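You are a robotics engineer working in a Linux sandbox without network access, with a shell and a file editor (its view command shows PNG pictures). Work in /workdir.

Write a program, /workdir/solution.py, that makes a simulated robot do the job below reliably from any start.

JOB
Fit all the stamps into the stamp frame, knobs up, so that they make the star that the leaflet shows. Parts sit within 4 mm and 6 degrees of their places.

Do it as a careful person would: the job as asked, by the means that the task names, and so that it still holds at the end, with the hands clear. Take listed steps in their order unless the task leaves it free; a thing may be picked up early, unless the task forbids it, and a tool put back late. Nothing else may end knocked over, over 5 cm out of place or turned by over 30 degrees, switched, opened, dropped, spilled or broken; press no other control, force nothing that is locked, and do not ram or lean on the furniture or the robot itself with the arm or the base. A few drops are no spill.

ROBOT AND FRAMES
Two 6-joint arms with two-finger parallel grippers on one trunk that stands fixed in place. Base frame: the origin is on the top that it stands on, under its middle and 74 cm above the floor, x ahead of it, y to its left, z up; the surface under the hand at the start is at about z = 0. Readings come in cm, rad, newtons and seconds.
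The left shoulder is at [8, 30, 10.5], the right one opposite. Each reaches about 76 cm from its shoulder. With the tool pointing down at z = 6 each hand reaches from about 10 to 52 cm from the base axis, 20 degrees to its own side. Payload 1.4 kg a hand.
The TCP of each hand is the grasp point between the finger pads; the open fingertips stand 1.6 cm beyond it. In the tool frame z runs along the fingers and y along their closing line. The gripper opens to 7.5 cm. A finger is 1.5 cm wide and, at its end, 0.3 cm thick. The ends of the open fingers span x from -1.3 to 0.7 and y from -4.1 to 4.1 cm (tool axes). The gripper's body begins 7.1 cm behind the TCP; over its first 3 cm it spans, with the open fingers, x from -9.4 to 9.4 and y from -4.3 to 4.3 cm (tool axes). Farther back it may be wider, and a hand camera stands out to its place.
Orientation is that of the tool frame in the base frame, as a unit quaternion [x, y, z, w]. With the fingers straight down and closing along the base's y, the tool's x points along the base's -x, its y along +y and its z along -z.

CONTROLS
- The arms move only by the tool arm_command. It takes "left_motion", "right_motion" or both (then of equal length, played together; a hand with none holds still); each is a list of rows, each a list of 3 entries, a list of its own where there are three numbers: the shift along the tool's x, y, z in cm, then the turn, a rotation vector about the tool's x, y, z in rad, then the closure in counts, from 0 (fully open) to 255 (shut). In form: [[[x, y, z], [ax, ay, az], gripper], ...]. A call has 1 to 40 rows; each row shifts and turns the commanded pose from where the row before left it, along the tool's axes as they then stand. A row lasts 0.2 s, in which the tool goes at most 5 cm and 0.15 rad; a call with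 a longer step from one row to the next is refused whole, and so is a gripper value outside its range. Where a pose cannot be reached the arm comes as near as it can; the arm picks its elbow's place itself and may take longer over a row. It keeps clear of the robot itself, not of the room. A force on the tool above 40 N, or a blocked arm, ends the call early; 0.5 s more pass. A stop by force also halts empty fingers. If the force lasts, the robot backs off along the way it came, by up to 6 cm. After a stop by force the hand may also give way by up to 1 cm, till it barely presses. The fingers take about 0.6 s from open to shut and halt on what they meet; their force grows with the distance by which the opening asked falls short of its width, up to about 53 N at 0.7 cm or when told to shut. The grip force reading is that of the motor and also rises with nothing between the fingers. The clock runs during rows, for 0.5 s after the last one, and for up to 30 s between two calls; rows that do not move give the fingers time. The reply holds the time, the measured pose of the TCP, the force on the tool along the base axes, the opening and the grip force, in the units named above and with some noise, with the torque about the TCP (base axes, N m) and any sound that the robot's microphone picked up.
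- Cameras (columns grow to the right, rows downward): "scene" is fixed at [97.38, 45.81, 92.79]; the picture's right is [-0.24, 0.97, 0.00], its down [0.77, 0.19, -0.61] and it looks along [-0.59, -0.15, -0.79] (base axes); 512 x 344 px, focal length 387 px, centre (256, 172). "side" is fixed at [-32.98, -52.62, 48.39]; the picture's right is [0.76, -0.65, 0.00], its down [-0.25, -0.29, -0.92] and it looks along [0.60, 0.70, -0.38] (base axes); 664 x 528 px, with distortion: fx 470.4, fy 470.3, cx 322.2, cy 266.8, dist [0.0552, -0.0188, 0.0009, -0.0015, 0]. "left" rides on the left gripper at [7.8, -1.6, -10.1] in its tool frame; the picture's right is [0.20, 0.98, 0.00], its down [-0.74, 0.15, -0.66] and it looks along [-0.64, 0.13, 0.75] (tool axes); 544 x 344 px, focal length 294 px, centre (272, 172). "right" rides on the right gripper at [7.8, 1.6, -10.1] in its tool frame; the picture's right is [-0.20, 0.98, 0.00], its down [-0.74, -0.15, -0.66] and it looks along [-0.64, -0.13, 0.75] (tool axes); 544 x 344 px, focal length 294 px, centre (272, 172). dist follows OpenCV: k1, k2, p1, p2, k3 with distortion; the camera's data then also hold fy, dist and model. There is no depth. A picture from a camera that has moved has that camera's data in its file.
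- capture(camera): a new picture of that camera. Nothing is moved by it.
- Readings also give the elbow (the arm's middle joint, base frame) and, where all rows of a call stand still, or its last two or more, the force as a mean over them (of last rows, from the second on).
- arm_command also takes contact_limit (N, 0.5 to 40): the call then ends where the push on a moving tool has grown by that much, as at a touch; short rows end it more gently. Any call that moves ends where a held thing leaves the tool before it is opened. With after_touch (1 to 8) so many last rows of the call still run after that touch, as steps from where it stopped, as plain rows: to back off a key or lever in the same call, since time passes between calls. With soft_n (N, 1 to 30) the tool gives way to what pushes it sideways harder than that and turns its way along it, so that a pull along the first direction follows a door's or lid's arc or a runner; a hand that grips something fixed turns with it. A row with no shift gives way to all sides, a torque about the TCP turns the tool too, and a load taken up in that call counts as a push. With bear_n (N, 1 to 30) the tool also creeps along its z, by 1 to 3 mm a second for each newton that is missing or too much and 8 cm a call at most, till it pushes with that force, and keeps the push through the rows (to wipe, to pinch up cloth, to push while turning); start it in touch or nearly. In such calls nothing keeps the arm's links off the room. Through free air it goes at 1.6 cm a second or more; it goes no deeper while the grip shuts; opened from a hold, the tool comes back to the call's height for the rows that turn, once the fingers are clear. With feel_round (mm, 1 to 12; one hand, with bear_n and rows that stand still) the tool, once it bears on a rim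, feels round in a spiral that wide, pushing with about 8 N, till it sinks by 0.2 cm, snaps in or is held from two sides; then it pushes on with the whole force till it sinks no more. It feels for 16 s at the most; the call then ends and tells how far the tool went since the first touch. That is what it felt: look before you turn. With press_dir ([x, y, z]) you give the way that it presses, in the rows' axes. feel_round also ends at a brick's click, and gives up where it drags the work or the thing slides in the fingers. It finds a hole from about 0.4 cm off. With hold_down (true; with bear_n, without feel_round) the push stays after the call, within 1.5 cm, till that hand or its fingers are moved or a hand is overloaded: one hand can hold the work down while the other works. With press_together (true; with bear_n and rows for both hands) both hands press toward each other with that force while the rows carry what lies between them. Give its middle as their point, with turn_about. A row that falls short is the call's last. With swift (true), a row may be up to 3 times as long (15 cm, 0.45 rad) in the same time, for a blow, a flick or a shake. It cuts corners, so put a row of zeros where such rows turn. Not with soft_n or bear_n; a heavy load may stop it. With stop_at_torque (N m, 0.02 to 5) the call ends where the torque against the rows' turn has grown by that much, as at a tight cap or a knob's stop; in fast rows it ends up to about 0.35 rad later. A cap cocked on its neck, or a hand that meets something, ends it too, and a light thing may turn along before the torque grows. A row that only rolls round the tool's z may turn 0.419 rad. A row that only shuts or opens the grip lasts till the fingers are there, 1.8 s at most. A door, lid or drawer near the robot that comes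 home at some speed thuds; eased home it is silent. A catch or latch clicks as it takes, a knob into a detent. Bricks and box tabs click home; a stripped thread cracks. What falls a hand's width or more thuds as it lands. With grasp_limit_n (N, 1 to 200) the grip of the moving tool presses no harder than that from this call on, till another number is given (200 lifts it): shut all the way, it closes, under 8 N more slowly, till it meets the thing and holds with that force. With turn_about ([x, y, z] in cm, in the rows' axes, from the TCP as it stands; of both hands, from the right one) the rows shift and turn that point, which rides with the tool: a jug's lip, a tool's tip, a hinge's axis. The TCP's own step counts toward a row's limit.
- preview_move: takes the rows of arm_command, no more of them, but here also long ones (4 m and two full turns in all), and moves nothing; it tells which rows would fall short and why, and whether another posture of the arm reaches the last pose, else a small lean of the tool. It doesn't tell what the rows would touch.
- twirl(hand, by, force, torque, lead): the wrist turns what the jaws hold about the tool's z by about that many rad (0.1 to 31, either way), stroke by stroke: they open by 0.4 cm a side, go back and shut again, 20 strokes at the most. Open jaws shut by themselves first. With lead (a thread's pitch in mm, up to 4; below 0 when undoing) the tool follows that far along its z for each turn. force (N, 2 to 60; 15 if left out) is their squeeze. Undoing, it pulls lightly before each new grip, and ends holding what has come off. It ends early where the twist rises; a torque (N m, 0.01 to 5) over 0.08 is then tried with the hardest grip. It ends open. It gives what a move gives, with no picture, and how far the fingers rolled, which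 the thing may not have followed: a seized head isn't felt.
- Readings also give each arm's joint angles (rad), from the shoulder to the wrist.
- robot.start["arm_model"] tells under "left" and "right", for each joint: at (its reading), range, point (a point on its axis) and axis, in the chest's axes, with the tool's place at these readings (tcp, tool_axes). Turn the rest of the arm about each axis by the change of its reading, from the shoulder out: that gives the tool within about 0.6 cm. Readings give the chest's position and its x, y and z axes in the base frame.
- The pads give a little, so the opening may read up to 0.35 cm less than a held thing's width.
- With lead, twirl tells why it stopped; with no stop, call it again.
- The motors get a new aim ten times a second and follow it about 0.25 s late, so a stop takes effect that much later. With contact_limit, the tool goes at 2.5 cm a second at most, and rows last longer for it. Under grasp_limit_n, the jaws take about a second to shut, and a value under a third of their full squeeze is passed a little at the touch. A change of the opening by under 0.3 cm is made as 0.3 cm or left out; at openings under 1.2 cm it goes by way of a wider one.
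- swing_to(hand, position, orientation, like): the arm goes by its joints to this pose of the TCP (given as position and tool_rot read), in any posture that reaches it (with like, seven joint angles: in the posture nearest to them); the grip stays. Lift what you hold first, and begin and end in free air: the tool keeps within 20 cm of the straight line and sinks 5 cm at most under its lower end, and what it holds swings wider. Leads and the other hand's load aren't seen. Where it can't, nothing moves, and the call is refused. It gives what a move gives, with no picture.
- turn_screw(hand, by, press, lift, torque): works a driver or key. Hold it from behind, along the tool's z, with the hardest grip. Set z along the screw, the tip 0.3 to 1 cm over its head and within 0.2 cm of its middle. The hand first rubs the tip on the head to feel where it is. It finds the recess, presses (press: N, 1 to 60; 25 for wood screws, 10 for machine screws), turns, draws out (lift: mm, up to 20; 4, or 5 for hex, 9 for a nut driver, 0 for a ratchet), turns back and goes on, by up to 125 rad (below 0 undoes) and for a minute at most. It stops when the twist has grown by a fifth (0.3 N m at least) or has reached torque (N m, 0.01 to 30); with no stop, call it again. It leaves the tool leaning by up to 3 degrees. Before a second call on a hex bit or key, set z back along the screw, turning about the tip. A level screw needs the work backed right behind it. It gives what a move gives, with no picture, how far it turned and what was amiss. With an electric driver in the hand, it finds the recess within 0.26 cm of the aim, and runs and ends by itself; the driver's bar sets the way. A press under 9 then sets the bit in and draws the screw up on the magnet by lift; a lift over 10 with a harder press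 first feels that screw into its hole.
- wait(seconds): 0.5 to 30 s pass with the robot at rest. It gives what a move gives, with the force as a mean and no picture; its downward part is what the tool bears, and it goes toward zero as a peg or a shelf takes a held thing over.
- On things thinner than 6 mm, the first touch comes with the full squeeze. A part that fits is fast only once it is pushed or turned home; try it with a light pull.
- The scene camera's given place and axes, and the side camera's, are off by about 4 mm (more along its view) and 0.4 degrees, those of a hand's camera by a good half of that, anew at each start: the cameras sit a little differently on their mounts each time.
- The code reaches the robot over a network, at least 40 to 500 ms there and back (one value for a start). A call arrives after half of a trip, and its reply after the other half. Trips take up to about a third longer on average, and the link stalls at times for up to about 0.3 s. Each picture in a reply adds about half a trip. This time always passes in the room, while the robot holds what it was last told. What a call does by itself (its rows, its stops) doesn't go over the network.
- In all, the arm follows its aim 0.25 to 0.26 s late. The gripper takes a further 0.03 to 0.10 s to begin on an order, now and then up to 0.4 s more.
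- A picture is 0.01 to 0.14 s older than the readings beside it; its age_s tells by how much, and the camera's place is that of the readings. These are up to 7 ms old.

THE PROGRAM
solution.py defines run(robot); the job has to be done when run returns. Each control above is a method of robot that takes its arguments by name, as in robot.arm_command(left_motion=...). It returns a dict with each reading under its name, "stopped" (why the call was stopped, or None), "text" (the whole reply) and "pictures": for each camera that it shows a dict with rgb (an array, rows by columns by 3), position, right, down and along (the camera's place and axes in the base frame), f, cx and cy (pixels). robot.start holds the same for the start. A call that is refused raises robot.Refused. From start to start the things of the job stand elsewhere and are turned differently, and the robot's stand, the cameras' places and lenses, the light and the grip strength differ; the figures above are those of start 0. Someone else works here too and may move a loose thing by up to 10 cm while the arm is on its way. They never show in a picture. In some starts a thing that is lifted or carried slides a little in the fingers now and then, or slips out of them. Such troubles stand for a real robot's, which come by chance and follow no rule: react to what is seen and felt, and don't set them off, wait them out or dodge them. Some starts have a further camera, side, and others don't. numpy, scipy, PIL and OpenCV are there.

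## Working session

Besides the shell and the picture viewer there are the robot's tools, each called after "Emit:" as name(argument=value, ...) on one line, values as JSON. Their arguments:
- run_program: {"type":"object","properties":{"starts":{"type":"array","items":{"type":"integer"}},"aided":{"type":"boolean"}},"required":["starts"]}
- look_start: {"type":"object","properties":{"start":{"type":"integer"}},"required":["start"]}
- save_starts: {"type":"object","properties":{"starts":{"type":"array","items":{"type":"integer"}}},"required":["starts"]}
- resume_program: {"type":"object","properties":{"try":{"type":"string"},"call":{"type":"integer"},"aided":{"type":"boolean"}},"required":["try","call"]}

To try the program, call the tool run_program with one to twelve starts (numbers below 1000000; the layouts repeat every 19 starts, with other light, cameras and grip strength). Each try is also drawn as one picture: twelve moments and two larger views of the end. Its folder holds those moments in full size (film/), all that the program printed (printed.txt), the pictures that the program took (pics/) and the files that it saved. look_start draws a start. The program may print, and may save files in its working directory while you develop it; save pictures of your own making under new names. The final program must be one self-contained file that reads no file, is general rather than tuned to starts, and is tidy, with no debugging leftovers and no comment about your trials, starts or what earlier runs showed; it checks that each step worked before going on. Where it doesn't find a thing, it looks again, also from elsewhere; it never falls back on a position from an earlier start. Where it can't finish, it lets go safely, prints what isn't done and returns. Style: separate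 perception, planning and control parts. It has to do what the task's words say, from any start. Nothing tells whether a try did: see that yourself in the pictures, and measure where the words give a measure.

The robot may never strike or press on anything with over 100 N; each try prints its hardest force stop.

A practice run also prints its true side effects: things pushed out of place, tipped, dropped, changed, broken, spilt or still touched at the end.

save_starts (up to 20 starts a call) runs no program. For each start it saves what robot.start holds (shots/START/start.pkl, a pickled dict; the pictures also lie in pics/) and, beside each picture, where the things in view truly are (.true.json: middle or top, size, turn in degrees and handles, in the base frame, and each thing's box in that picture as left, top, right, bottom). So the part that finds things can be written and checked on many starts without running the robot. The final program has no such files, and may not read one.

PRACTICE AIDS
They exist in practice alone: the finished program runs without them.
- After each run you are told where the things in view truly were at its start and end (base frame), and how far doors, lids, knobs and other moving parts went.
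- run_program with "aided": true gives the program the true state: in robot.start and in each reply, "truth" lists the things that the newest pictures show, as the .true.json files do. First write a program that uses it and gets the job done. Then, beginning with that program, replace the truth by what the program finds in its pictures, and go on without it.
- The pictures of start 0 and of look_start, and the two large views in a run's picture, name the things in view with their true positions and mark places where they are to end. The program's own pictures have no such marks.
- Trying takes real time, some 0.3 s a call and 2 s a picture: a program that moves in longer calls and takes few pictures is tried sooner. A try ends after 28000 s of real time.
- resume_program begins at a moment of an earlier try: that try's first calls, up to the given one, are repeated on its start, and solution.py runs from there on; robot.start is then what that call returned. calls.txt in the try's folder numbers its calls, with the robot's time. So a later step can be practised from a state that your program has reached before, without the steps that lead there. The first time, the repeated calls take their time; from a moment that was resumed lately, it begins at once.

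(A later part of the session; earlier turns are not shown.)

View /workdir/v/a.png

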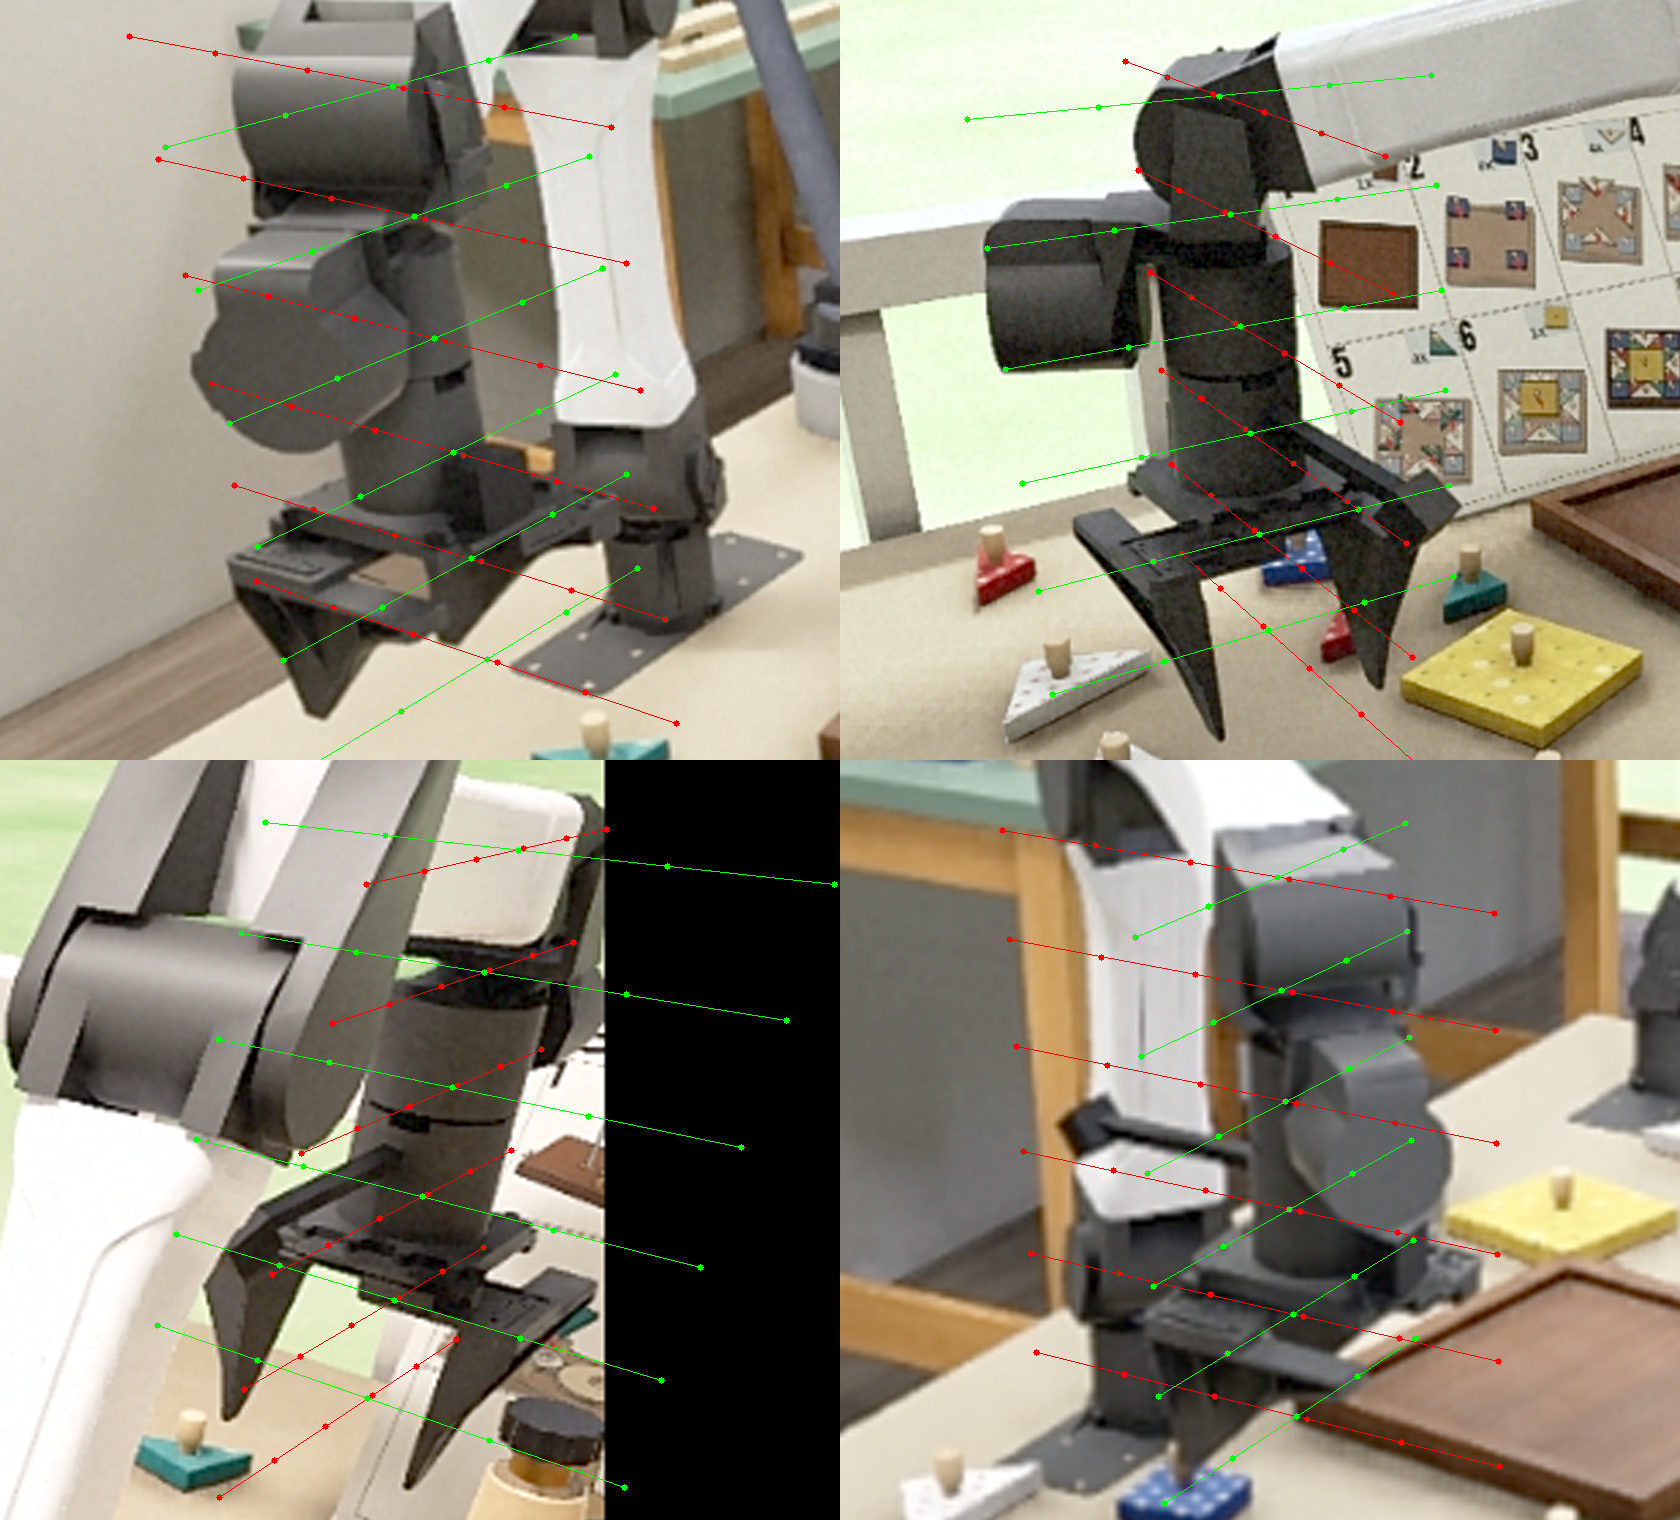

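```bash
cd /workdir; ls -la; wc -l *.py; cat kin0.py
```

```text
total 6536
drwxr-xr-x  7 agent agent    4096 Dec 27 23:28 .
drwxr-xr-x 22 root  root     4096 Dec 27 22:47 ..
-rw-r--r--  1 agent agent  979512 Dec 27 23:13 cal0.pkl
-rw-r--r--  1 agent agent 2717135 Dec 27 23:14 cal1.pkl
-rw-r--r--  1 agent agent 2884714 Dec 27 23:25 cal2.pkl
-rw-r--r--  1 agent agent     938 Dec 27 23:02 common.py
-rw-r--r--  1 agent agent    6643 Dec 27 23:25 fit0.py
-rw-r--r--  1 agent agent    3702 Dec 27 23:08 kin0.py
-rw-r--r--  1 agent agent     186 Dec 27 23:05 logs.py
-rw-r--r--  1 agent agent     969 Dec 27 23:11 mont.py
drwxr-xr-x  2 agent agent    4096 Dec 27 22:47 pics
-rw-r--r--  1 agent agent     573 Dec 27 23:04 rec.py
drwxr-xr-x  8 agent agent    4096 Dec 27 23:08 runs
drwxr-xr-x 21 agent agent    4096 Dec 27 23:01 shots
-rw-r--r--  1 agent agent    5554 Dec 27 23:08 solution.py
drwxr-xr-x  3 agent agent    4096 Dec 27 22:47 start0
-rw-r--r--  1 agent agent    1356 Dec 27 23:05 t1.py
-rw-r--r--  1 agent agent     901 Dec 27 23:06 t2.py
-rw-r--r--  1 agent agent    1007 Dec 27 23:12 t3.py
-rw-r--r--  1 agent agent    2987 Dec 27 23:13 t4.py
-rw-r--r--  1 agent agent    2931 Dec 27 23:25 t4b.py
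-rw-r--r--  1 agent agent     793 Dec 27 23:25 t5.py
-rw-r--r--  1 agent agent    2684 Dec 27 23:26 t6.py
-rw-r--r--  1 agent agent    1591 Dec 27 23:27 t7.py
-rw-r--r--  1 agent agent    3038 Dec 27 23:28 t8.py
drwxr-xr-x  2 agent agent    4096 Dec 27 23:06 v
   20 common.py
  110 fit0.py
   70 kin0.py
    8 logs.py
   16 mont.py
   13 rec.py
  109 solution.py
   26 t1.py
   18 t2.py
   16 t3.py
   47 t4.py
   47 t4b.py
   13 t5.py
   38 t6.py
   26 t7.py
   39 t8.py
  616 total
import numpy as np
from scipy.spatial.transform import Rotation

def rot(v): return Rotation.from_rotvec(v).as_matrix()
def rotvec(R): return Rotation.from_matrix(R).as_rotvec()
def pose(R, p):
    T = np.eye(4); T[:3,:3] = R; T[:3,3] = p; return T
def inv(T): return pose(T[:3,:3].T, -T[:3,:3].T @ T[:3,3])
DOWN = np.diag([-1., 1, -1])
def tool_pose(p, yaw=0., tilt=0., lean=0.):
    return pose(rot([0,0,yaw]) @ rot([0,-tilt,0]) @ rot([lean,0,0]) @ DOWN, p)
J = [0,1,3,4,5,6]
class Kin:
    def __init__(s, start, side):
        m = start['arm_model'][side]; c = np.array(start['chest position'])
        s.at = np.array(m['at'])[J]; s.range = np.array(m['range'])[J]
        s.point = np.array(m['point'])[J] + c
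        s.axis = np.array(m['axis'])[J]; s.axis /= np.linalg.norm(s.axis,axis=1)[:,None]
        R = Rotation.from_matrix(np.array(m['tool_axes']).T).as_matrix()
        s.T0 = pose(R, np.array(m['tcp']) + c)
    def chain(s, q):
        T = np.eye(4); P=[]; A=[]
        for i in range(6):
            P.append(T[:3,:3]@s.point[i]+T[:3,3]); A.append(T[:3,:3]@s.axis[i])
            R = rot(s.axis[i]*(q[i]-s.at[i])); T = T @ pose(R, s.point[i]-R@s.point[i])
        return T@s.T0, np.array(P), np.array(A)
    def ik(s, G, q):
        q = q.copy()
        for _ in range(60):
            T,P,A = s.chain(q)
            e = np.r_[G[:3,3]-T[:3,3], 20*rotvec(G[:3,:3]@T[:3,:3].T)]
            if np.abs(e).max()<1e-3: break
            Jm = np.vstack([np.cross(A,T[:3,3]-P).T, 20*A.T])
            d = np.linalg.solve(Jm.T@Jm+0.05*np.eye(6), Jm.T@e)
            q += d*min(1,0.4/np.abs(d).max())
        ok = np.abs(e).max()<1e-2 and (q>s.range[:,0]+0.02).all() and (q<s.range[:,1]-0.02).all()
        return q, ok
class Arm0:
    def __init__(s, robot, side):
        s.robot=robot; s.side=side; s.kin=Kin(robot.start,side); s.read(robot.start); s.cmd=s.T.copy(); s.grip=0
        s.base=s.kin.point[0][:2]
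    def read(s, r):
        s.r=r; s.T=pose(Rotation.from_quat(r[s.side+'_tool_rot']).as_matrix(), r[s.side+'_position'])
        s.q=np.array(r[s.side+'_joint angles'])[J]
    def play(s, Ts, grip=None, rest=1, **kw):
        if grip is not None: s.grip=grip
        rows=[]
        for T in Ts:
            D=inv(s.cmd)@T; rows.append([D[:3,3].tolist(), rotvec(D[:3,:3]).tolist(), s.grip]); s.cmd=T
        rows+=[[[0,0,0],[0,0,0],s.grip]]*rest
        for k in range(0,len(rows),40):
            r=s.robot.arm_command(**{s.side+'_motion':rows[k:k+40]},**kw); s.read(r)
            if r['stopped'] or 'out of reach' in r['text']: print('!!', s.side, r['stopped'], [l for l in r['text'].split('\n') if 'reach' in l])
        return r
    def line(s, G, step=4., **kw):
        v=rotvec(s.cmd[:3,:3].T@G[:3,:3]); d=G[:3,3]-s.cmd[:3,3]
        n=int(max(np.linalg.norm(d)/step, np.linalg.norm(v)/0.14))+1
        return s.play([pose(s.cmd[:3,:3]@rot(v*k/n), s.cmd[:3,3]+d*k/n) for k in range(1,n+1)], **kw)
    def polar(s, az, r, z, roll=0, tilt=0, lean=0):
        az,roll,tilt,lean=np.radians([az,roll,tilt,lean])
        return tool_pose([*(s.base+r*np.array([np.cos(az),np.sin(az)])),z], az+roll, tilt, lean)
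    def joint(s, G, **kw):
        q0,_=s.kin.ik(s.cmd,s.q); d=G[:2,3]-s.base; g=q0.copy(); g[0]=np.arctan2(d[1],d[0])*s.kin.axis[0,2]; g[5]=0
        q1,ok=s.kin.ik(G,g)
        if not ok: print('no ik', s.side, G[:3,3].round(1), q1.round(2)); return None
        for n in range(1,80):
            Ts=[s.kin.chain(q0+(q1-q0)*k/n)[0] for k in range(n+1)]
            D=[inv(a)@b for a,b in zip(Ts,Ts[1:])]
            if max(np.linalg.norm(x[:3,3]) for x in D)<4.5 and max(np.linalg.norm(rotvec(x[:3,:3])) for x in D)<0.145: break
        return s.play(Ts[1:], **kw)
```

```bash
cd /workdir; cat fit0.py; cat common.py logs.py rec.py
```

```text
import numpy as np, cv2
from kin0 import *
def ap(T,X): return X@T[:3,:3].T+T[:3,3]
def prism(poly,z0,z1,grow=0.):
    e=np.roll(poly,-1,0)-poly; n=np.c_[e[:,1],-e[:,0]]/np.linalg.norm(e,axis=1)[:,None]
    return np.vstack([np.c_[n,0*n[:,0],(n*poly).sum(1)+grow],[0,0,1,z1+grow],[0,0,-1,-z0+grow]])
def circle(r,n=12): a=np.arange(n)*2*np.pi/n; return r*np.c_[np.cos(a),np.sin(a)]
def sq(s): return np.array([[-1,-1],[1,-1],[1,1],[-1,1.]])*s/2
def tri(h): return np.array([[-h,-h/3],[h,-h/3],[0,2*h/3]])
def ring(poly,z,step,tag):
    P=[];D=[]
    for a,b in zip(poly,np.roll(poly,-1,0)):
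        L=np.linalg.norm(b-a); n=int(round(L/step)); t=np.linspace(0.25/L,1-0.25/L,n)[:,None]
        P.append(np.c_[a+(b-a)*t,np.full(n,z)]); D.append(np.tile(np.r_[(b-a)/L,0],(n,1)))
    P=np.vstack(P); return P,np.vstack(D),np.full(len(P),tag)
G=dict(h=1.22,sq=4.98,lt=4.98,st=3.47,out=23.2,inn=20.2,mouth=20.6,rim=2.18,cz=1.98,floor=1.25,kr=0.67,kt=3.6)
def shape(kind,G):
    if kind=='frame':
        parts=[ring(sq(G['out']),G['rim'],.5,0),ring(sq(G['mouth']),G['rim'],.5,1),ring(sq(G['inn']),G['cz'],.5,7),ring(sq(G['out']),0,.5,2),ring(sq(G['inn']),G['floor'],.5,3)]
        o,i=G['out']/2,G['inn']/2; r=np.array([[i,-o],[o,-o],[o,o],[i,o]])
        cn=np.array([G['cz']-G['rim'],0,G['mouth']/2-i]); cn/=np.linalg.norm(cn)
        sol=[np.vstack([prism(r@rot([0,0,k*np.pi/2])[:2,:2].T,0,G['rim'],-.01),np.r_[rot([0,0,k*np.pi/2])@cn,cn@[i,0,G['cz']]-.01]]) for k in range(4)]+[prism(sq(G['out']),0,G['floor'],-.01)]
    else:
        poly={'sq':sq(G['sq']),'lt':tri(G['lt']),'st':tri(G['st'])}[kind]
        a=np.arange(14)*2*np.pi/14
        parts=[ring(poly,G['h'],.3,4),ring(poly,0,.3,5),(np.c_[circle(G['kr'],14),np.full(14,G['kt'])],np.c_[-np.sin(a),np.cos(a),0*a],np.full(14,6))]
        sol=[prism(poly,0,G['h'],-.01),prism(circle(.85),G['h']+.3,G['kt']-.1)]
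    return [np.concatenate(x) for x in zip(*parts)]+[sol]
def hidden(eye,X,solids):
    out=np.zeros(len(X),bool)
    for T,pl in solids:
        Ti=inv(T); e=ap(Ti,eye); d=ap(Ti,X)-e
        num=pl[:,3]-pl[:,:3]@e; den=d@pl[:,:3].T
        with np.errstate(divide='ignore',invalid='ignore'): t=num/den
        out|=np.where(den<0,t,0).max(1)<np.minimum(np.where(den>0,t,9).min(1),1)
    return out
class Pic:
    def __init__(s,p):
        s.p=p; s.rgb=p['rgb']; s.f=p['f']; s.c=np.array([p['cx'],p['cy']])-0.5
        s.T=pose(Rotation.from_matrix(np.array([p['right'],p['down'],p['along']]).T).as_matrix(),p['position'])
        lab=cv2.cvtColor(s.rgb.astype(np.float32)/255,cv2.COLOR_RGB2Lab); s.lab=cv2.GaussianBlur(lab,(0,0),0.6)
        dark=((s.rgb.max(2)<95)&(np.hypot(lab[...,1],lab[...,2])<9)).astype(np.uint8)
        dark=cv2.morphologyEx(dark,cv2.MORPH_OPEN,np.ones((7,7),np.uint8))
        s.free=cv2.dilate(dark,np.ones((7,7),np.uint8))==0
    def proj(s,T,X):
        c=ap(inv(T),X); return s.c+s.f*c[:,:2]/np.maximum(c[:,2:],1e-3),c
def samples(pic,T,bodies):
    solids=[(B,pl) for B,sh in bodies for pl in sh[3]]
    X=np.vstack([ap(B,sh[0]) for B,sh in bodies]); D=np.vstack([sh[1]@B[:3,:3].T for B,sh in bodies])
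    tag=np.concatenate([sh[2] for B,sh in bodies]); who=np.concatenate([np.full(len(sh[0]),k) for k,(B,sh) in enumerate(bodies)])
    uv,c=pic.proj(T,X); h,w=pic.free.shape
    ok=(c[:,2]>3)&(c[:,2]<55)&(uv[:,0]>3)&(uv[:,0]<w-4)&(uv[:,1]>3)&(uv[:,1]<h-4)
    ok[ok]=pic.free[uv[ok,1].astype(int),uv[ok,0].astype(int)]
    ok[ok]=~hidden(T[:3,3],X[ok],solids)
    idx=np.flatnonzero(ok)
    t=pic.proj(T,X[ok]+0.05*D[ok])[0]-uv[ok]; t/=np.linalg.norm(t,axis=1)[:,None]
    return idx,X[ok],uv[ok],np.c_[t[:,1],-t[:,0]],tag[ok],who[ok]
def profile(pic,uv,n,R):
    d=np.arange(-R-1,R+1.01,.5); t=np.c_[-n[:,1],n[:,0]]; acc=0
    for k in (-1.5,0,1.5):
        q=((uv+k*t)[:,None]+d[None,:,None]*n[:,None]).astype(np.float32)
        acc=acc+cv2.remap(pic.lab,q[...,0],q[...,1],cv2.INTER_CUBIC,borderMode=cv2.BORDER_REPLICATE)/3
    return d[1:-1],np.linalg.norm(acc[:,2:]-acc[:,:-2],axis=2)
def match(pic,uv,n,R):
    d,g=profile(pic,uv,n,R); m=g[:,1:-1]
    pk=(m>=g[:,:-2])&(m>=g[:,2:]); sc=pk*m/(m+4)*np.exp(-.5*(d[1:-1]/(R*.6))**2)
    k=sc.argmax(1)+1; i=np.arange(len(k)); a,b,c=g[i,k-1],g[i,k],g[i,k+1]
    return d[k]+.25*(a-c)/np.minimum(a-2*b+c,-1e-6),(sc.max(1)>0)*b**2/(b**2+9)
def coarse(pic,T,bodies,R=36):
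    idx,X,uv,n,tag,who=samples(pic,T,bodies)
    if len(uv)<30: return None
    gx=cv2.Sobel(pic.lab,-1,1,0)/8; gy=cv2.Sobel(pic.lab,-1,0,1)/8; maps=[]
    for a in np.arange(12)*np.pi/12:
        e=np.linalg.norm(gx*np.cos(a)+gy*np.sin(a),axis=2)-2*np.linalg.norm(gy*np.cos(a)-gx*np.sin(a),axis=2); e=np.maximum(e,0)*pic.free
        maps.append(np.pad(cv2.GaussianBlur(cv2.dilate((e/(e+3)).astype(np.float32),np.ones((3,3),np.uint8)),(0,0),1.2),R+40))
    maps=np.array(maps); b=np.round(np.arctan2(n[:,1],n[:,0])/np.pi*12).astype(int)%12
    best=(-1,None); ax=np.radians(np.arange(-7,7.1,.5))
    c=ap(inv(T),X)
    for dz in (-.6,.0,.6):
      c=ap(inv(T),X-[0,0,dz])
      for rz in np.radians([-4.5,-3,-1.5,0,1.5,3,4.5]):
        V=np.array([[x,y,rz] for x in ax for y in ax]); Rs=Rotation.from_rotvec(V).as_matrix()
        cc=c[::2]@Rs; q=np.clip(np.round(pic.c+pic.f*cc[...,:2]/cc[...,2:]).astype(int)+R+40,0,[maps.shape[2]-1,maps.shape[1]-1])
        sc=maps[b[::2],q[...,1],q[...,0]].mean(1); k=sc.argmax()
        if sc[k]>best[0]: best=(sc[k],pose(T[:3,:3]@Rs[k],T[:3,3]+[0,0,dz]))
    return best[1]
def refine(pic,T,bodies,Rs=(6,6,4,4,3,3,2,2)):
    T0=T
    for R in Rs:
        idx,X,uv,n,tag,who=samples(pic,T,bodies); d,w=match(pic,uv,n,R)
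        c=pic.proj(T,X)[1]; a=np.c_[n,-(n*c[:,:2]).sum(1)/c[:,2]]*pic.f/c[:,2:]
        Jm=np.c_[-a,-np.cross(c,a)]; x=np.zeros(6)
        for _ in range(4):
            ww=w/(1+((d-Jm@x)/(R/4))**2); H=Jm.T@(Jm*ww[:,None]); x=np.linalg.solve(H+np.diag([10]*3+[3000]*3),Jm.T@(ww*d))
        T=T@pose(rot(x[3:]),x[:3])
    return T,(idx,X,uv,n,tag,who,d,w),H
def truth_bodies(things,G):
    out=[]
    for t in things:
        k={'stamp frame':'frame','small square stamp':'sq','large triangle stamp':'lt','small triangle stamp':'st'}.get(t['name'])
        if k is None: continue
        R=rot([0,0,np.radians(t['yaw'])]); c=np.r_[t['centre'][:2],0]
        if k=='lt': c=c+R@[0,-4.96/6,0]
        if k=='st': c=c+R@[-4.91/6,-4.91/6,0]; R=R@rot([0,0,np.radians(135)])
        out.append((k,pose(R,c)))
    return out
def draw(pic,uv,col,sc=2):
    im=cv2.resize(pic.rgb[...,::-1],None,fx=sc,fy=sc,interpolation=cv2.INTER_CUBIC)
    for p,c in zip(uv,col): cv2.circle(im,tuple(np.round(((p+.5)*sc-.5)*16).astype(int)),12,c,-1,cv2.LINE_AA,4)
    return im[::-1,::-1]
import pickle, json, glob, numpy as np, cv2
def start(i): return pickle.load(open(f'/workdir/shots/{i}/start.pkl','rb'))
def truth(i):
    T={}
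    for f in glob.glob(f'/workdir/shots/{i}/pics/*.true.json'):
        for t in json.load(open(f))['things']:
            T[(t['name'],tuple(t['centre']))]=t
    return list(T.values())
def project(p,X):
    X=np.asarray(X,float); d=X-p['position']
    z=d@p['along']; x=d@p['right']/z; y=d@p['down']/z
    if 'dist' in p:
        k1,k2,p1,p2,k3=p['dist']; r2=x*x+y*y; s=1+k1*r2+k2*r2*r2+k3*r2**3
        x,y=x*s+2*p1*x*y+p2*(r2+2*x*x), y*s+p1*(r2+2*y*y)+2*p2*x*y
    return np.stack([p['cx']+p['f']*x,p['cy']+p.get('fy',p['f'])*y],-1)
def ortho(p,x0,x1,y0,y1,z,res):
    xs=np.arange(x1,x0,-res); ys=np.arange(y1,y0,-res)
    X,Y=np.meshgrid(xs,ys,indexing='ij')
    uv=project(p,np.stack([X,Y,X*0+z],-1)).astype(np.float32)
    return cv2.remap(p['rgb'],uv[...,0],uv[...,1],cv2.INTER_CUBIC)
import pickle
def load(path):
    out=[]
    with open(path,'rb') as f:
        while True:
            try: out.append(pickle.load(f))
            except EOFError: break
    return out
import pickle, time
class Recorder:
    def __init__(self, robot):
        self._r = robot; self.start = robot.start; self.Refused = robot.Refused
        self.n = 0; self.f = open('log.pkl', 'wb'); self.note = None
        pickle.dump(('start', {}, dict(robot.start), 0, None), self.f)
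    def __getattr__(self, name):
        fn = getattr(self._r, name)
        def call(**kw):
            t = time.time(); r = fn(**kw); self.n += 1
            pickle.dump((name, kw, dict(r), time.time() - t, self.note), self.f); self.f.flush()
            return r
        return call
```

```bash
cd /workdir; cat solution.py; cat t6.py; cat t8.py; cat mont.py
```

```text
import pickle, time
class Recorder:
    def __init__(self, robot):
        self._r = robot; self.start = robot.start; self.Refused = robot.Refused
        self.n = 0; self.f = open('log.pkl', 'wb'); self.note = None
        pickle.dump(('start', {}, dict(robot.start), 0, None), self.f)
    def __getattr__(self, name):
        fn = getattr(self._r, name)
        def call(**kw):
            t = time.time(); r = fn(**kw); self.n += 1
            pickle.dump((name, kw, dict(r), time.time() - t, self.note), self.f); self.f.flush()
            return r
        return call
import numpy as np
from scipy.spatial.transform import Rotation

def rot(v): return Rotation.from_rotvec(v).as_matrix()
def rotvec(R): return Rotation.from_matrix(R).as_rotvec()
def pose(R, p):
    T = np.eye(4); T[:3,:3] = R; T[:3,3] = p; return T
def inv(T): return pose(T[:3,:3].T, -T[:3,:3].T @ T[:3,3])
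DOWN = np.diag([-1., 1, -1])
def tool_pose(p, yaw=0., tilt=0., lean=0.):
    return pose(rot([0,0,yaw]) @ rot([0,-tilt,0]) @ rot([lean,0,0]) @ DOWN, p)
J = [0,1,3,4,5,6]
class Kin:
    def __init__(s, start, side):
        m = start['arm_model'][side]; c = np.array(start['chest position'])
        s.at = np.array(m['at'])[J]; s.range = np.array(m['range'])[J]
        s.point = np.array(m['point'])[J] + c
        s.axis = np.array(m['axis'])[J]; s.axis /= np.linalg.norm(s.axis,axis=1)[:,None]
        R = Rotation.from_matrix(np.array(m['tool_axes']).T).as_matrix()
        s.T0 = pose(R, np.array(m['tcp']) + c)
    def chain(s, q):
        T = np.eye(4); P=[]; A=[]
        for i in range(6):
            P.append(T[:3,:3]@s.point[i]+T[:3,3]); A.append(T[:3,:3]@s.axis[i])
            R = rot(s.axis[i]*(q[i]-s.at[i])); T = T @ pose(R, s.point[i]-R@s.point[i])
        return T@s.T0, np.array(P), np.array(A)
    def ik(s, G, q):
        q = q.copy()
        for _ in range(60):
            T,P,A = s.chain(q)
            e = np.r_[G[:3,3]-T[:3,3], 20*rotvec(G[:3,:3]@T[:3,:3].T)]
            if np.abs(e).max()<1e-3: break
            Jm = np.vstack([np.cross(A,T[:3,3]-P).T, 20*A.T])
            d = np.linalg.solve(Jm.T@Jm+0.05*np.eye(6), Jm.T@e)
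            q += d*min(1,0.4/np.abs(d).max())
        ok = np.abs(e).max()<1e-2 and (q>s.range[:,0]+0.02).all() and (q<s.range[:,1]-0.02).all()
        return q, ok
class Arm0:
    def __init__(s, robot, side):
        s.robot=robot; s.side=side; s.kin=Kin(robot.start,side); s.read(robot.start); s.cmd=s.T.copy(); s.grip=0
        s.base=s.kin.point[0][:2]
    def read(s, r):
        s.r=r; s.T=pose(Rotation.from_quat(r[s.side+'_tool_rot']).as_matrix(), r[s.side+'_position'])
        s.q=np.array(r[s.side+'_joint angles'])[J]
    def play(s, Ts, grip=None, rest=1, **kw):
        if grip is not None: s.grip=grip
        rows=[]
        for T in Ts:
            D=inv(s.cmd)@T; rows.append([D[:3,3].tolist(), rotvec(D[:3,:3]).tolist(), s.grip]); s.cmd=T
        rows+=[[[0,0,0],[0,0,0],s.grip]]*rest
        for k in range(0,len(rows),40):
            r=s.robot.arm_command(**{s.side+'_motion':rows[k:k+40]},**kw); s.read(r)
            if r['stopped'] or 'out of reach' in r['text']: print('!!', s.side, r['stopped'], [l for l in r['text'].split('\n') if 'reach' in l])
        return r
    def line(s, G, step=4., **kw):
        v=rotvec(s.cmd[:3,:3].T@G[:3,:3]); d=G[:3,3]-s.cmd[:3,3]
        n=int(max(np.linalg.norm(d)/step, np.linalg.norm(v)/0.14))+1
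        return s.play([pose(s.cmd[:3,:3]@rot(v*k/n), s.cmd[:3,3]+d*k/n) for k in range(1,n+1)], **kw)
    def polar(s, az, r, z, roll=0, tilt=0, lean=0):
        az,roll,tilt,lean=np.radians([az,roll,tilt,lean])
        return tool_pose([*(s.base+r*np.array([np.cos(az),np.sin(az)])),z], az+roll, tilt, lean)
    def joint(s, G, **kw):
        q0,_=s.kin.ik(s.cmd,s.q); d=G[:2,3]-s.base; g=q0.copy(); g[0]=np.arctan2(d[1],d[0])*s.kin.axis[0,2]; g[5]=0
        q1,ok=s.kin.ik(G,g)
        if not ok: print('no ik', s.side, G[:3,3].round(1), q1.round(2)); return None
        for n in range(1,80):
            Ts=[s.kin.chain(q0+(q1-q0)*k/n)[0] for k in range(n+1)]
            D=[inv(a)@b for a,b in zip(Ts,Ts[1:])]
            if max(np.linalg.norm(x[:3,3]) for x in D)<4.5 and max(np.linalg.norm(rotvec(x[:3,:3])) for x in D)<0.145: break
        return s.play(Ts[1:], **kw)
def run(robot):
    robot=Recorder(robot)
    fr=[t for t in robot.start['truth'] if 'frame' in t['name']][0]
    fx,fy=fr['centre'][:2]
    arms={k:Arm0(robot,k) for k in ('left','right')}
    near=arms['left' if fy>0 else 'right']; far=arms['right' if fy>0 else 'left']
    def shot(a,tag):
        robot.note=tag; robot.capture(camera=a.side); robot.note=None
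    def allowed(G): return fy-48<G[1,3]<fy+56
    for a in (far,near):
        a.play([],grip=255,rest=3)
        azs=list(range(-78,79,26))
        ring1=[a.polar(z,34,15,0,6) for z in azs]; ring2=[a.polar(z,14,13,0,0) for z in azs[::-1]]
        ring1=[G for G in ring1 if allowed(G)]; ring2=[G for G in ring2 if G[1,3]>fy-58]
        for G in ring1:
            if a.joint(G): shot(a,'ring1')
        for G in ring2:
            if a.joint(G): shot(a,'ring2')
        if a is far: a.joint(a.polar(0 if a.side=='left' else 40,14,13))
    a=near
    robot.note='fixed'; robot.capture(camera='scene')
    rng=np.random.default_rng(int(abs(fx*fy*100)))
    for k in range(10):
        p=[fx+rng.uniform(-8,7),fy+rng.uniform(-8,8),rng.uniform(6,11)]
        az=np.arctan2(p[1]-a.base[1],p[0]-a.base[0])
        if a.joint(tool_pose(p,az+rng.uniform(-1.3,1.3),rng.uniform(-.1,.1),rng.uniform(-.1,.1))): shot(a,'frame')
from fit0 import *; from logs import *; import pickle
np.set_printoptions(precision=2,suppress=True,linewidth=200)
O=pickle.load(open('cal2.pkl','rb'))
def basis(kin,q,Tt,dirs,opts):
    T,P,A=kin.chain(q); p=Tt[:3,3]; cols=[];pr=[];nm=[]
    tw=lambda P_,A_: np.r_[np.cross(A_,p-P_),A_]
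    for i in range(6): cols.append(tw(P[i],A[i])); pr.append(.04); nm.append(f'q{i}')
    if 'base' in opts:
        for k in range(3): cols.append(np.r_[np.eye(3)[k],0,0,0]); pr.append(1.5); nm.append('b'+'xyz'[k])
    if 'btilt' in opts:
        for k in range(2): cols.append(tw(P[0],np.eye(3)[k])); pr.append(.02); nm.append('t'+'xyz'[k])
    if 'mount' in opts:
        for k in range(3): cols.append(np.r_[Tt[:3,k],0,0,0]); pr.append(.25); nm.append('m'+'xyz'[k])
        for k in range(2): cols.append(tw(p,Tt[:3,k])); pr.append(.01); nm.append('r'+'xyz'[k])
    if 'sag' in opts:
        com=ap(Tt,np.array([-4.4,0,-13.]))
        for i in (1,2,3,4):
            lev=np.cross(com-P[i],[0,0,-1.])@A[i]; cols.append(tw(P[i],A[i])*lev/30); pr.append(.02); nm.append(f's{i}')
    if 'gain' in opts:
        for i in range(6): cols.append(tw(P[i],A[i])*(q[i]-kin.at[i])); pr.append(.01); nm.append(f'g{i}')
    if 'lash' in opts:
        for i in range(6): cols.append(tw(P[i],A[i])*dirs[i]); pr.append(.005); nm.append(f'l{i}')
    return np.array(cols).T,np.array(pr),nm
for opts in (['base'],['base','btilt'],['base','btilt','mount'],['base','btilt','mount','sag'],['base','btilt','mount','sag','gain'],['base','btilt','mount','sag','lash']):
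  print(opts)
  for st,side in ((5,'left'),(12,'right'),(6,'left'),(0,'left'),(6,'right'),(12,'left')):
    L=load(f'runs/004_start{st}/log.pkl'); kin=Kin(L[0][2],side); rows=[];ys=[];Ws=[]
    for o in O:
        if o['st']!=st or o['side']!=side or o['good']<.82: continue
        r=o['last']; Tt=pose(Rotation.from_quat(r[side+'_tool_rot']).as_matrix(),r[side+'_position'])
        sd=np.sqrt(np.diag(np.linalg.inv(o['H']+1e-6*np.eye(6))))*.5
        if np.degrees(sd[3:].max())>.11: continue
        E=o['T']@inv(o['Tr']); q=np.array(r[side+'_joint angles'])[J]
        qp=[np.array(x[2][side+'_joint angles'])[J] for x in L[:o['i']] if 't' in x[2]][-2]
        B,pr,nm=basis(kin,q,Tt,np.clip((q-qp)/.03,-1,1),opts); rows.append(B); ys.append(np.r_[(E@Tt)[:3,3]-Tt[:3,3],rotvec(E[:3,:3])])
    w=np.tile([1/.08]*3+[1/.003]*3,len(ys)); A=np.vstack(rows); y=np.concatenate(ys)
    x=np.linalg.solve((A.T*w**2)@A+np.diag(1/pr**2),(A.T*w**2)@y); res=(y-A@x).reshape(-1,6)
    print('  ',st,side,len(ys),'rms',res.std(0)*[1,1,1,57.3,57.3,57.3], ' '.join(f'{n}={v*(1 if n[0] in "bm" else 57.3):.2f}' for n,v in zip(nm,x)) if 'lash' in opts else '')
from fit0 import *; from logs import *; from common import start; from mont import montage
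np.set_printoptions(precision=2,suppress=True,linewidth=200)
M={'left':pose(np.array([[0.2023,-0.7383,-0.6434],[0.9793,0.1529,0.1325],[0.0005,-0.6569,0.7539]]),[7.83,-1.616,-10.096]),'right':pose(np.array([[-0.203,-0.7381,-0.6434],[0.9792,-0.1531,-0.1334],[0,-0.6571,0.7538]]),[7.822,1.63,-10.01])}
def ray(uv,side='left'): return M[side][:3,:3]@np.r_[(np.array(uv)-[271.5,171.5])/294,1]
def tri2(a,b,dy):
    A=np.c_[ray(a),-ray(b)]; t=np.linalg.lstsq(A,np.array([0,dy,0.]),rcond=None)[0]; return M['left'][:3,3]+ray(b)*t[1]
for nm,a,b,s in [('tipA',(192,110),(274,124),-1),('kink',(163,142),(262,159),-1),('should',(50,223),(197,241),-1),('corner',(33,247),(191,264),-1),('inner',(117,257),(267,275),-1),('tipB',(355,138),(279,124),1),('kink',(382,178),(292,161),1),('should',(458,262),(350,253),1),('base',(479,302),(356,289),1),('carr',(490,322),(364,312),1),('carr2',(290,284),(145,268),1)]:
    print(nm,tri2(a,b,s*3.745))
for uv,y in [((195,125),-3.745),((157,306),-3.745),((344,158),3.745),((334,286),3.745),((128,304),-3.745)]:
    r=ray(uv); o=M['left'][:3,3]; print(uv,o+r*(y-o[1])/r[1])
# tips over starts
for side in ('left','right'):
    out=[]
    for i in range(19):
        p=start(i)['pictures'][side]; g=p['rgb'].astype(float)
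        dark=((g.max(2)<110)&(g.max(2)-g.min(2)<32)).astype(np.uint8); dark=cv2.morphologyEx(dark,cv2.MORPH_OPEN,np.ones((3,3),np.uint8))
        n,lab=cv2.connectedComponents(dark); m=lab==lab[335,272]
        r=[]
        for x0,x1 in ((165,215),(330,380)):
            ys,xs=np.nonzero(m[90:170,x0:x1]); 
            if len(ys)==0: r+=[np.nan]*2; continue
            k=ys<=ys.min()+2; r+=[xs[k].mean()+x0,ys.min()+90]
        out.append(r)
    out=np.array(out); print(side,np.nanmedian(out,0),np.nanstd(out,0)); print(out.T)
    med=np.nanmedian(out,0); a,b=ray(med[:2],side),ray(med[2:],side); t=np.linalg.lstsq(np.c_[a,-b],np.array([0,-7.49-.16,0]),rcond=None)[0]; print(M[side][:3,3]+a*t[0],M[side][:3,3]+b*t[1])
# hand overlay
ims=[]
for i,side,cam in((2,'right','side'),(5,'left','side'),(0,'right','side'),(4,'right','side')):
    from common import project
    s=start(i); p=s['pictures'][cam]; Tt=pose(Rotation.from_quat(s[side+'_tool_rot']).as_matrix(),s[side+'_position'])
    c=project(p,ap(Tt,np.array([-3,0,-12.]))); sc=p['f']/((Tt[:3,3]-p['position'])@p['along']); k=22/sc
    A=np.array([[k,0,420-k*c[0]],[0,k,400-k*c[1]]]); im=cv2.warpAffine((255*(p['rgb']/255.)**.6).astype(np.uint8)[...,::-1].copy(),A,(840,760),flags=cv2.INTER_CUBIC)
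    P=lambda X:tuple(np.round(A@np.r_[project(p,ap(Tt,np.array(X,float))),1]).astype(int))
    for z in (0,-5,-10,-15,-20,-25):
        cv2.line(im,P([-15,0,z]),P([10,0,z]),(0,0,255),1); cv2.line(im,P([-4.44,-10,z]),P([-4.44,10,z]),(0,255,0),1)
        for x in range(-15,11,5): cv2.circle(im,P([x,0,z]),3,(0,0,255),-1)
        for y in range(-10,11,5): cv2.circle(im,P([-4.44,y,z]),3,(0,255,0),-1)
    ims.append(im)
montage(ims,2,'v/a.png')
import sys,cv2,numpy as np
from logs import *
def montage(ims,cols,path,labels=None):
    ims=[np.ascontiguousarray(i) for i in ims]
    if labels:
        for im,l in zip(ims,labels): cv2.putText(im,str(l),(4,16),0,0.5,(0,255,0),1,cv2.LINE_AA)
    while len(ims)%cols: ims.append(ims[0]*0)
    cv2.imwrite(path,np.vstack([np.hstack(ims[k:k+cols]) for k in range(0,len(ims),cols)]))
if __name__=='__main__':
    L=load(sys.argv[1]+'/log.pkl'); ims=[];lab=[]
    a,b=(int(sys.argv[2]),int(sys.argv[3])) if len(sys.argv)>2 else (0,9999)
    sc=float(sys.argv[4]) if len(sys.argv)>4 else 0.6
    for i,(n,kw,r,dt,note) in enumerate(L):
        if n=='capture' and kw['camera'] in('left','right') and a<=i<=b:
            ims.append(cv2.resize(r['pictures'][kw['camera']]['rgb'][::-1,::-1,::-1],None,fx=sc,fy=sc,interpolation=cv2.INTER_AREA if sc<1 else cv2.INTER_CUBIC)); lab.append(f'{i} {kw["camera"][0]} {note or ""}')
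    montage(ims,int(1700/(544*sc)),'v/a.png',lab)
```

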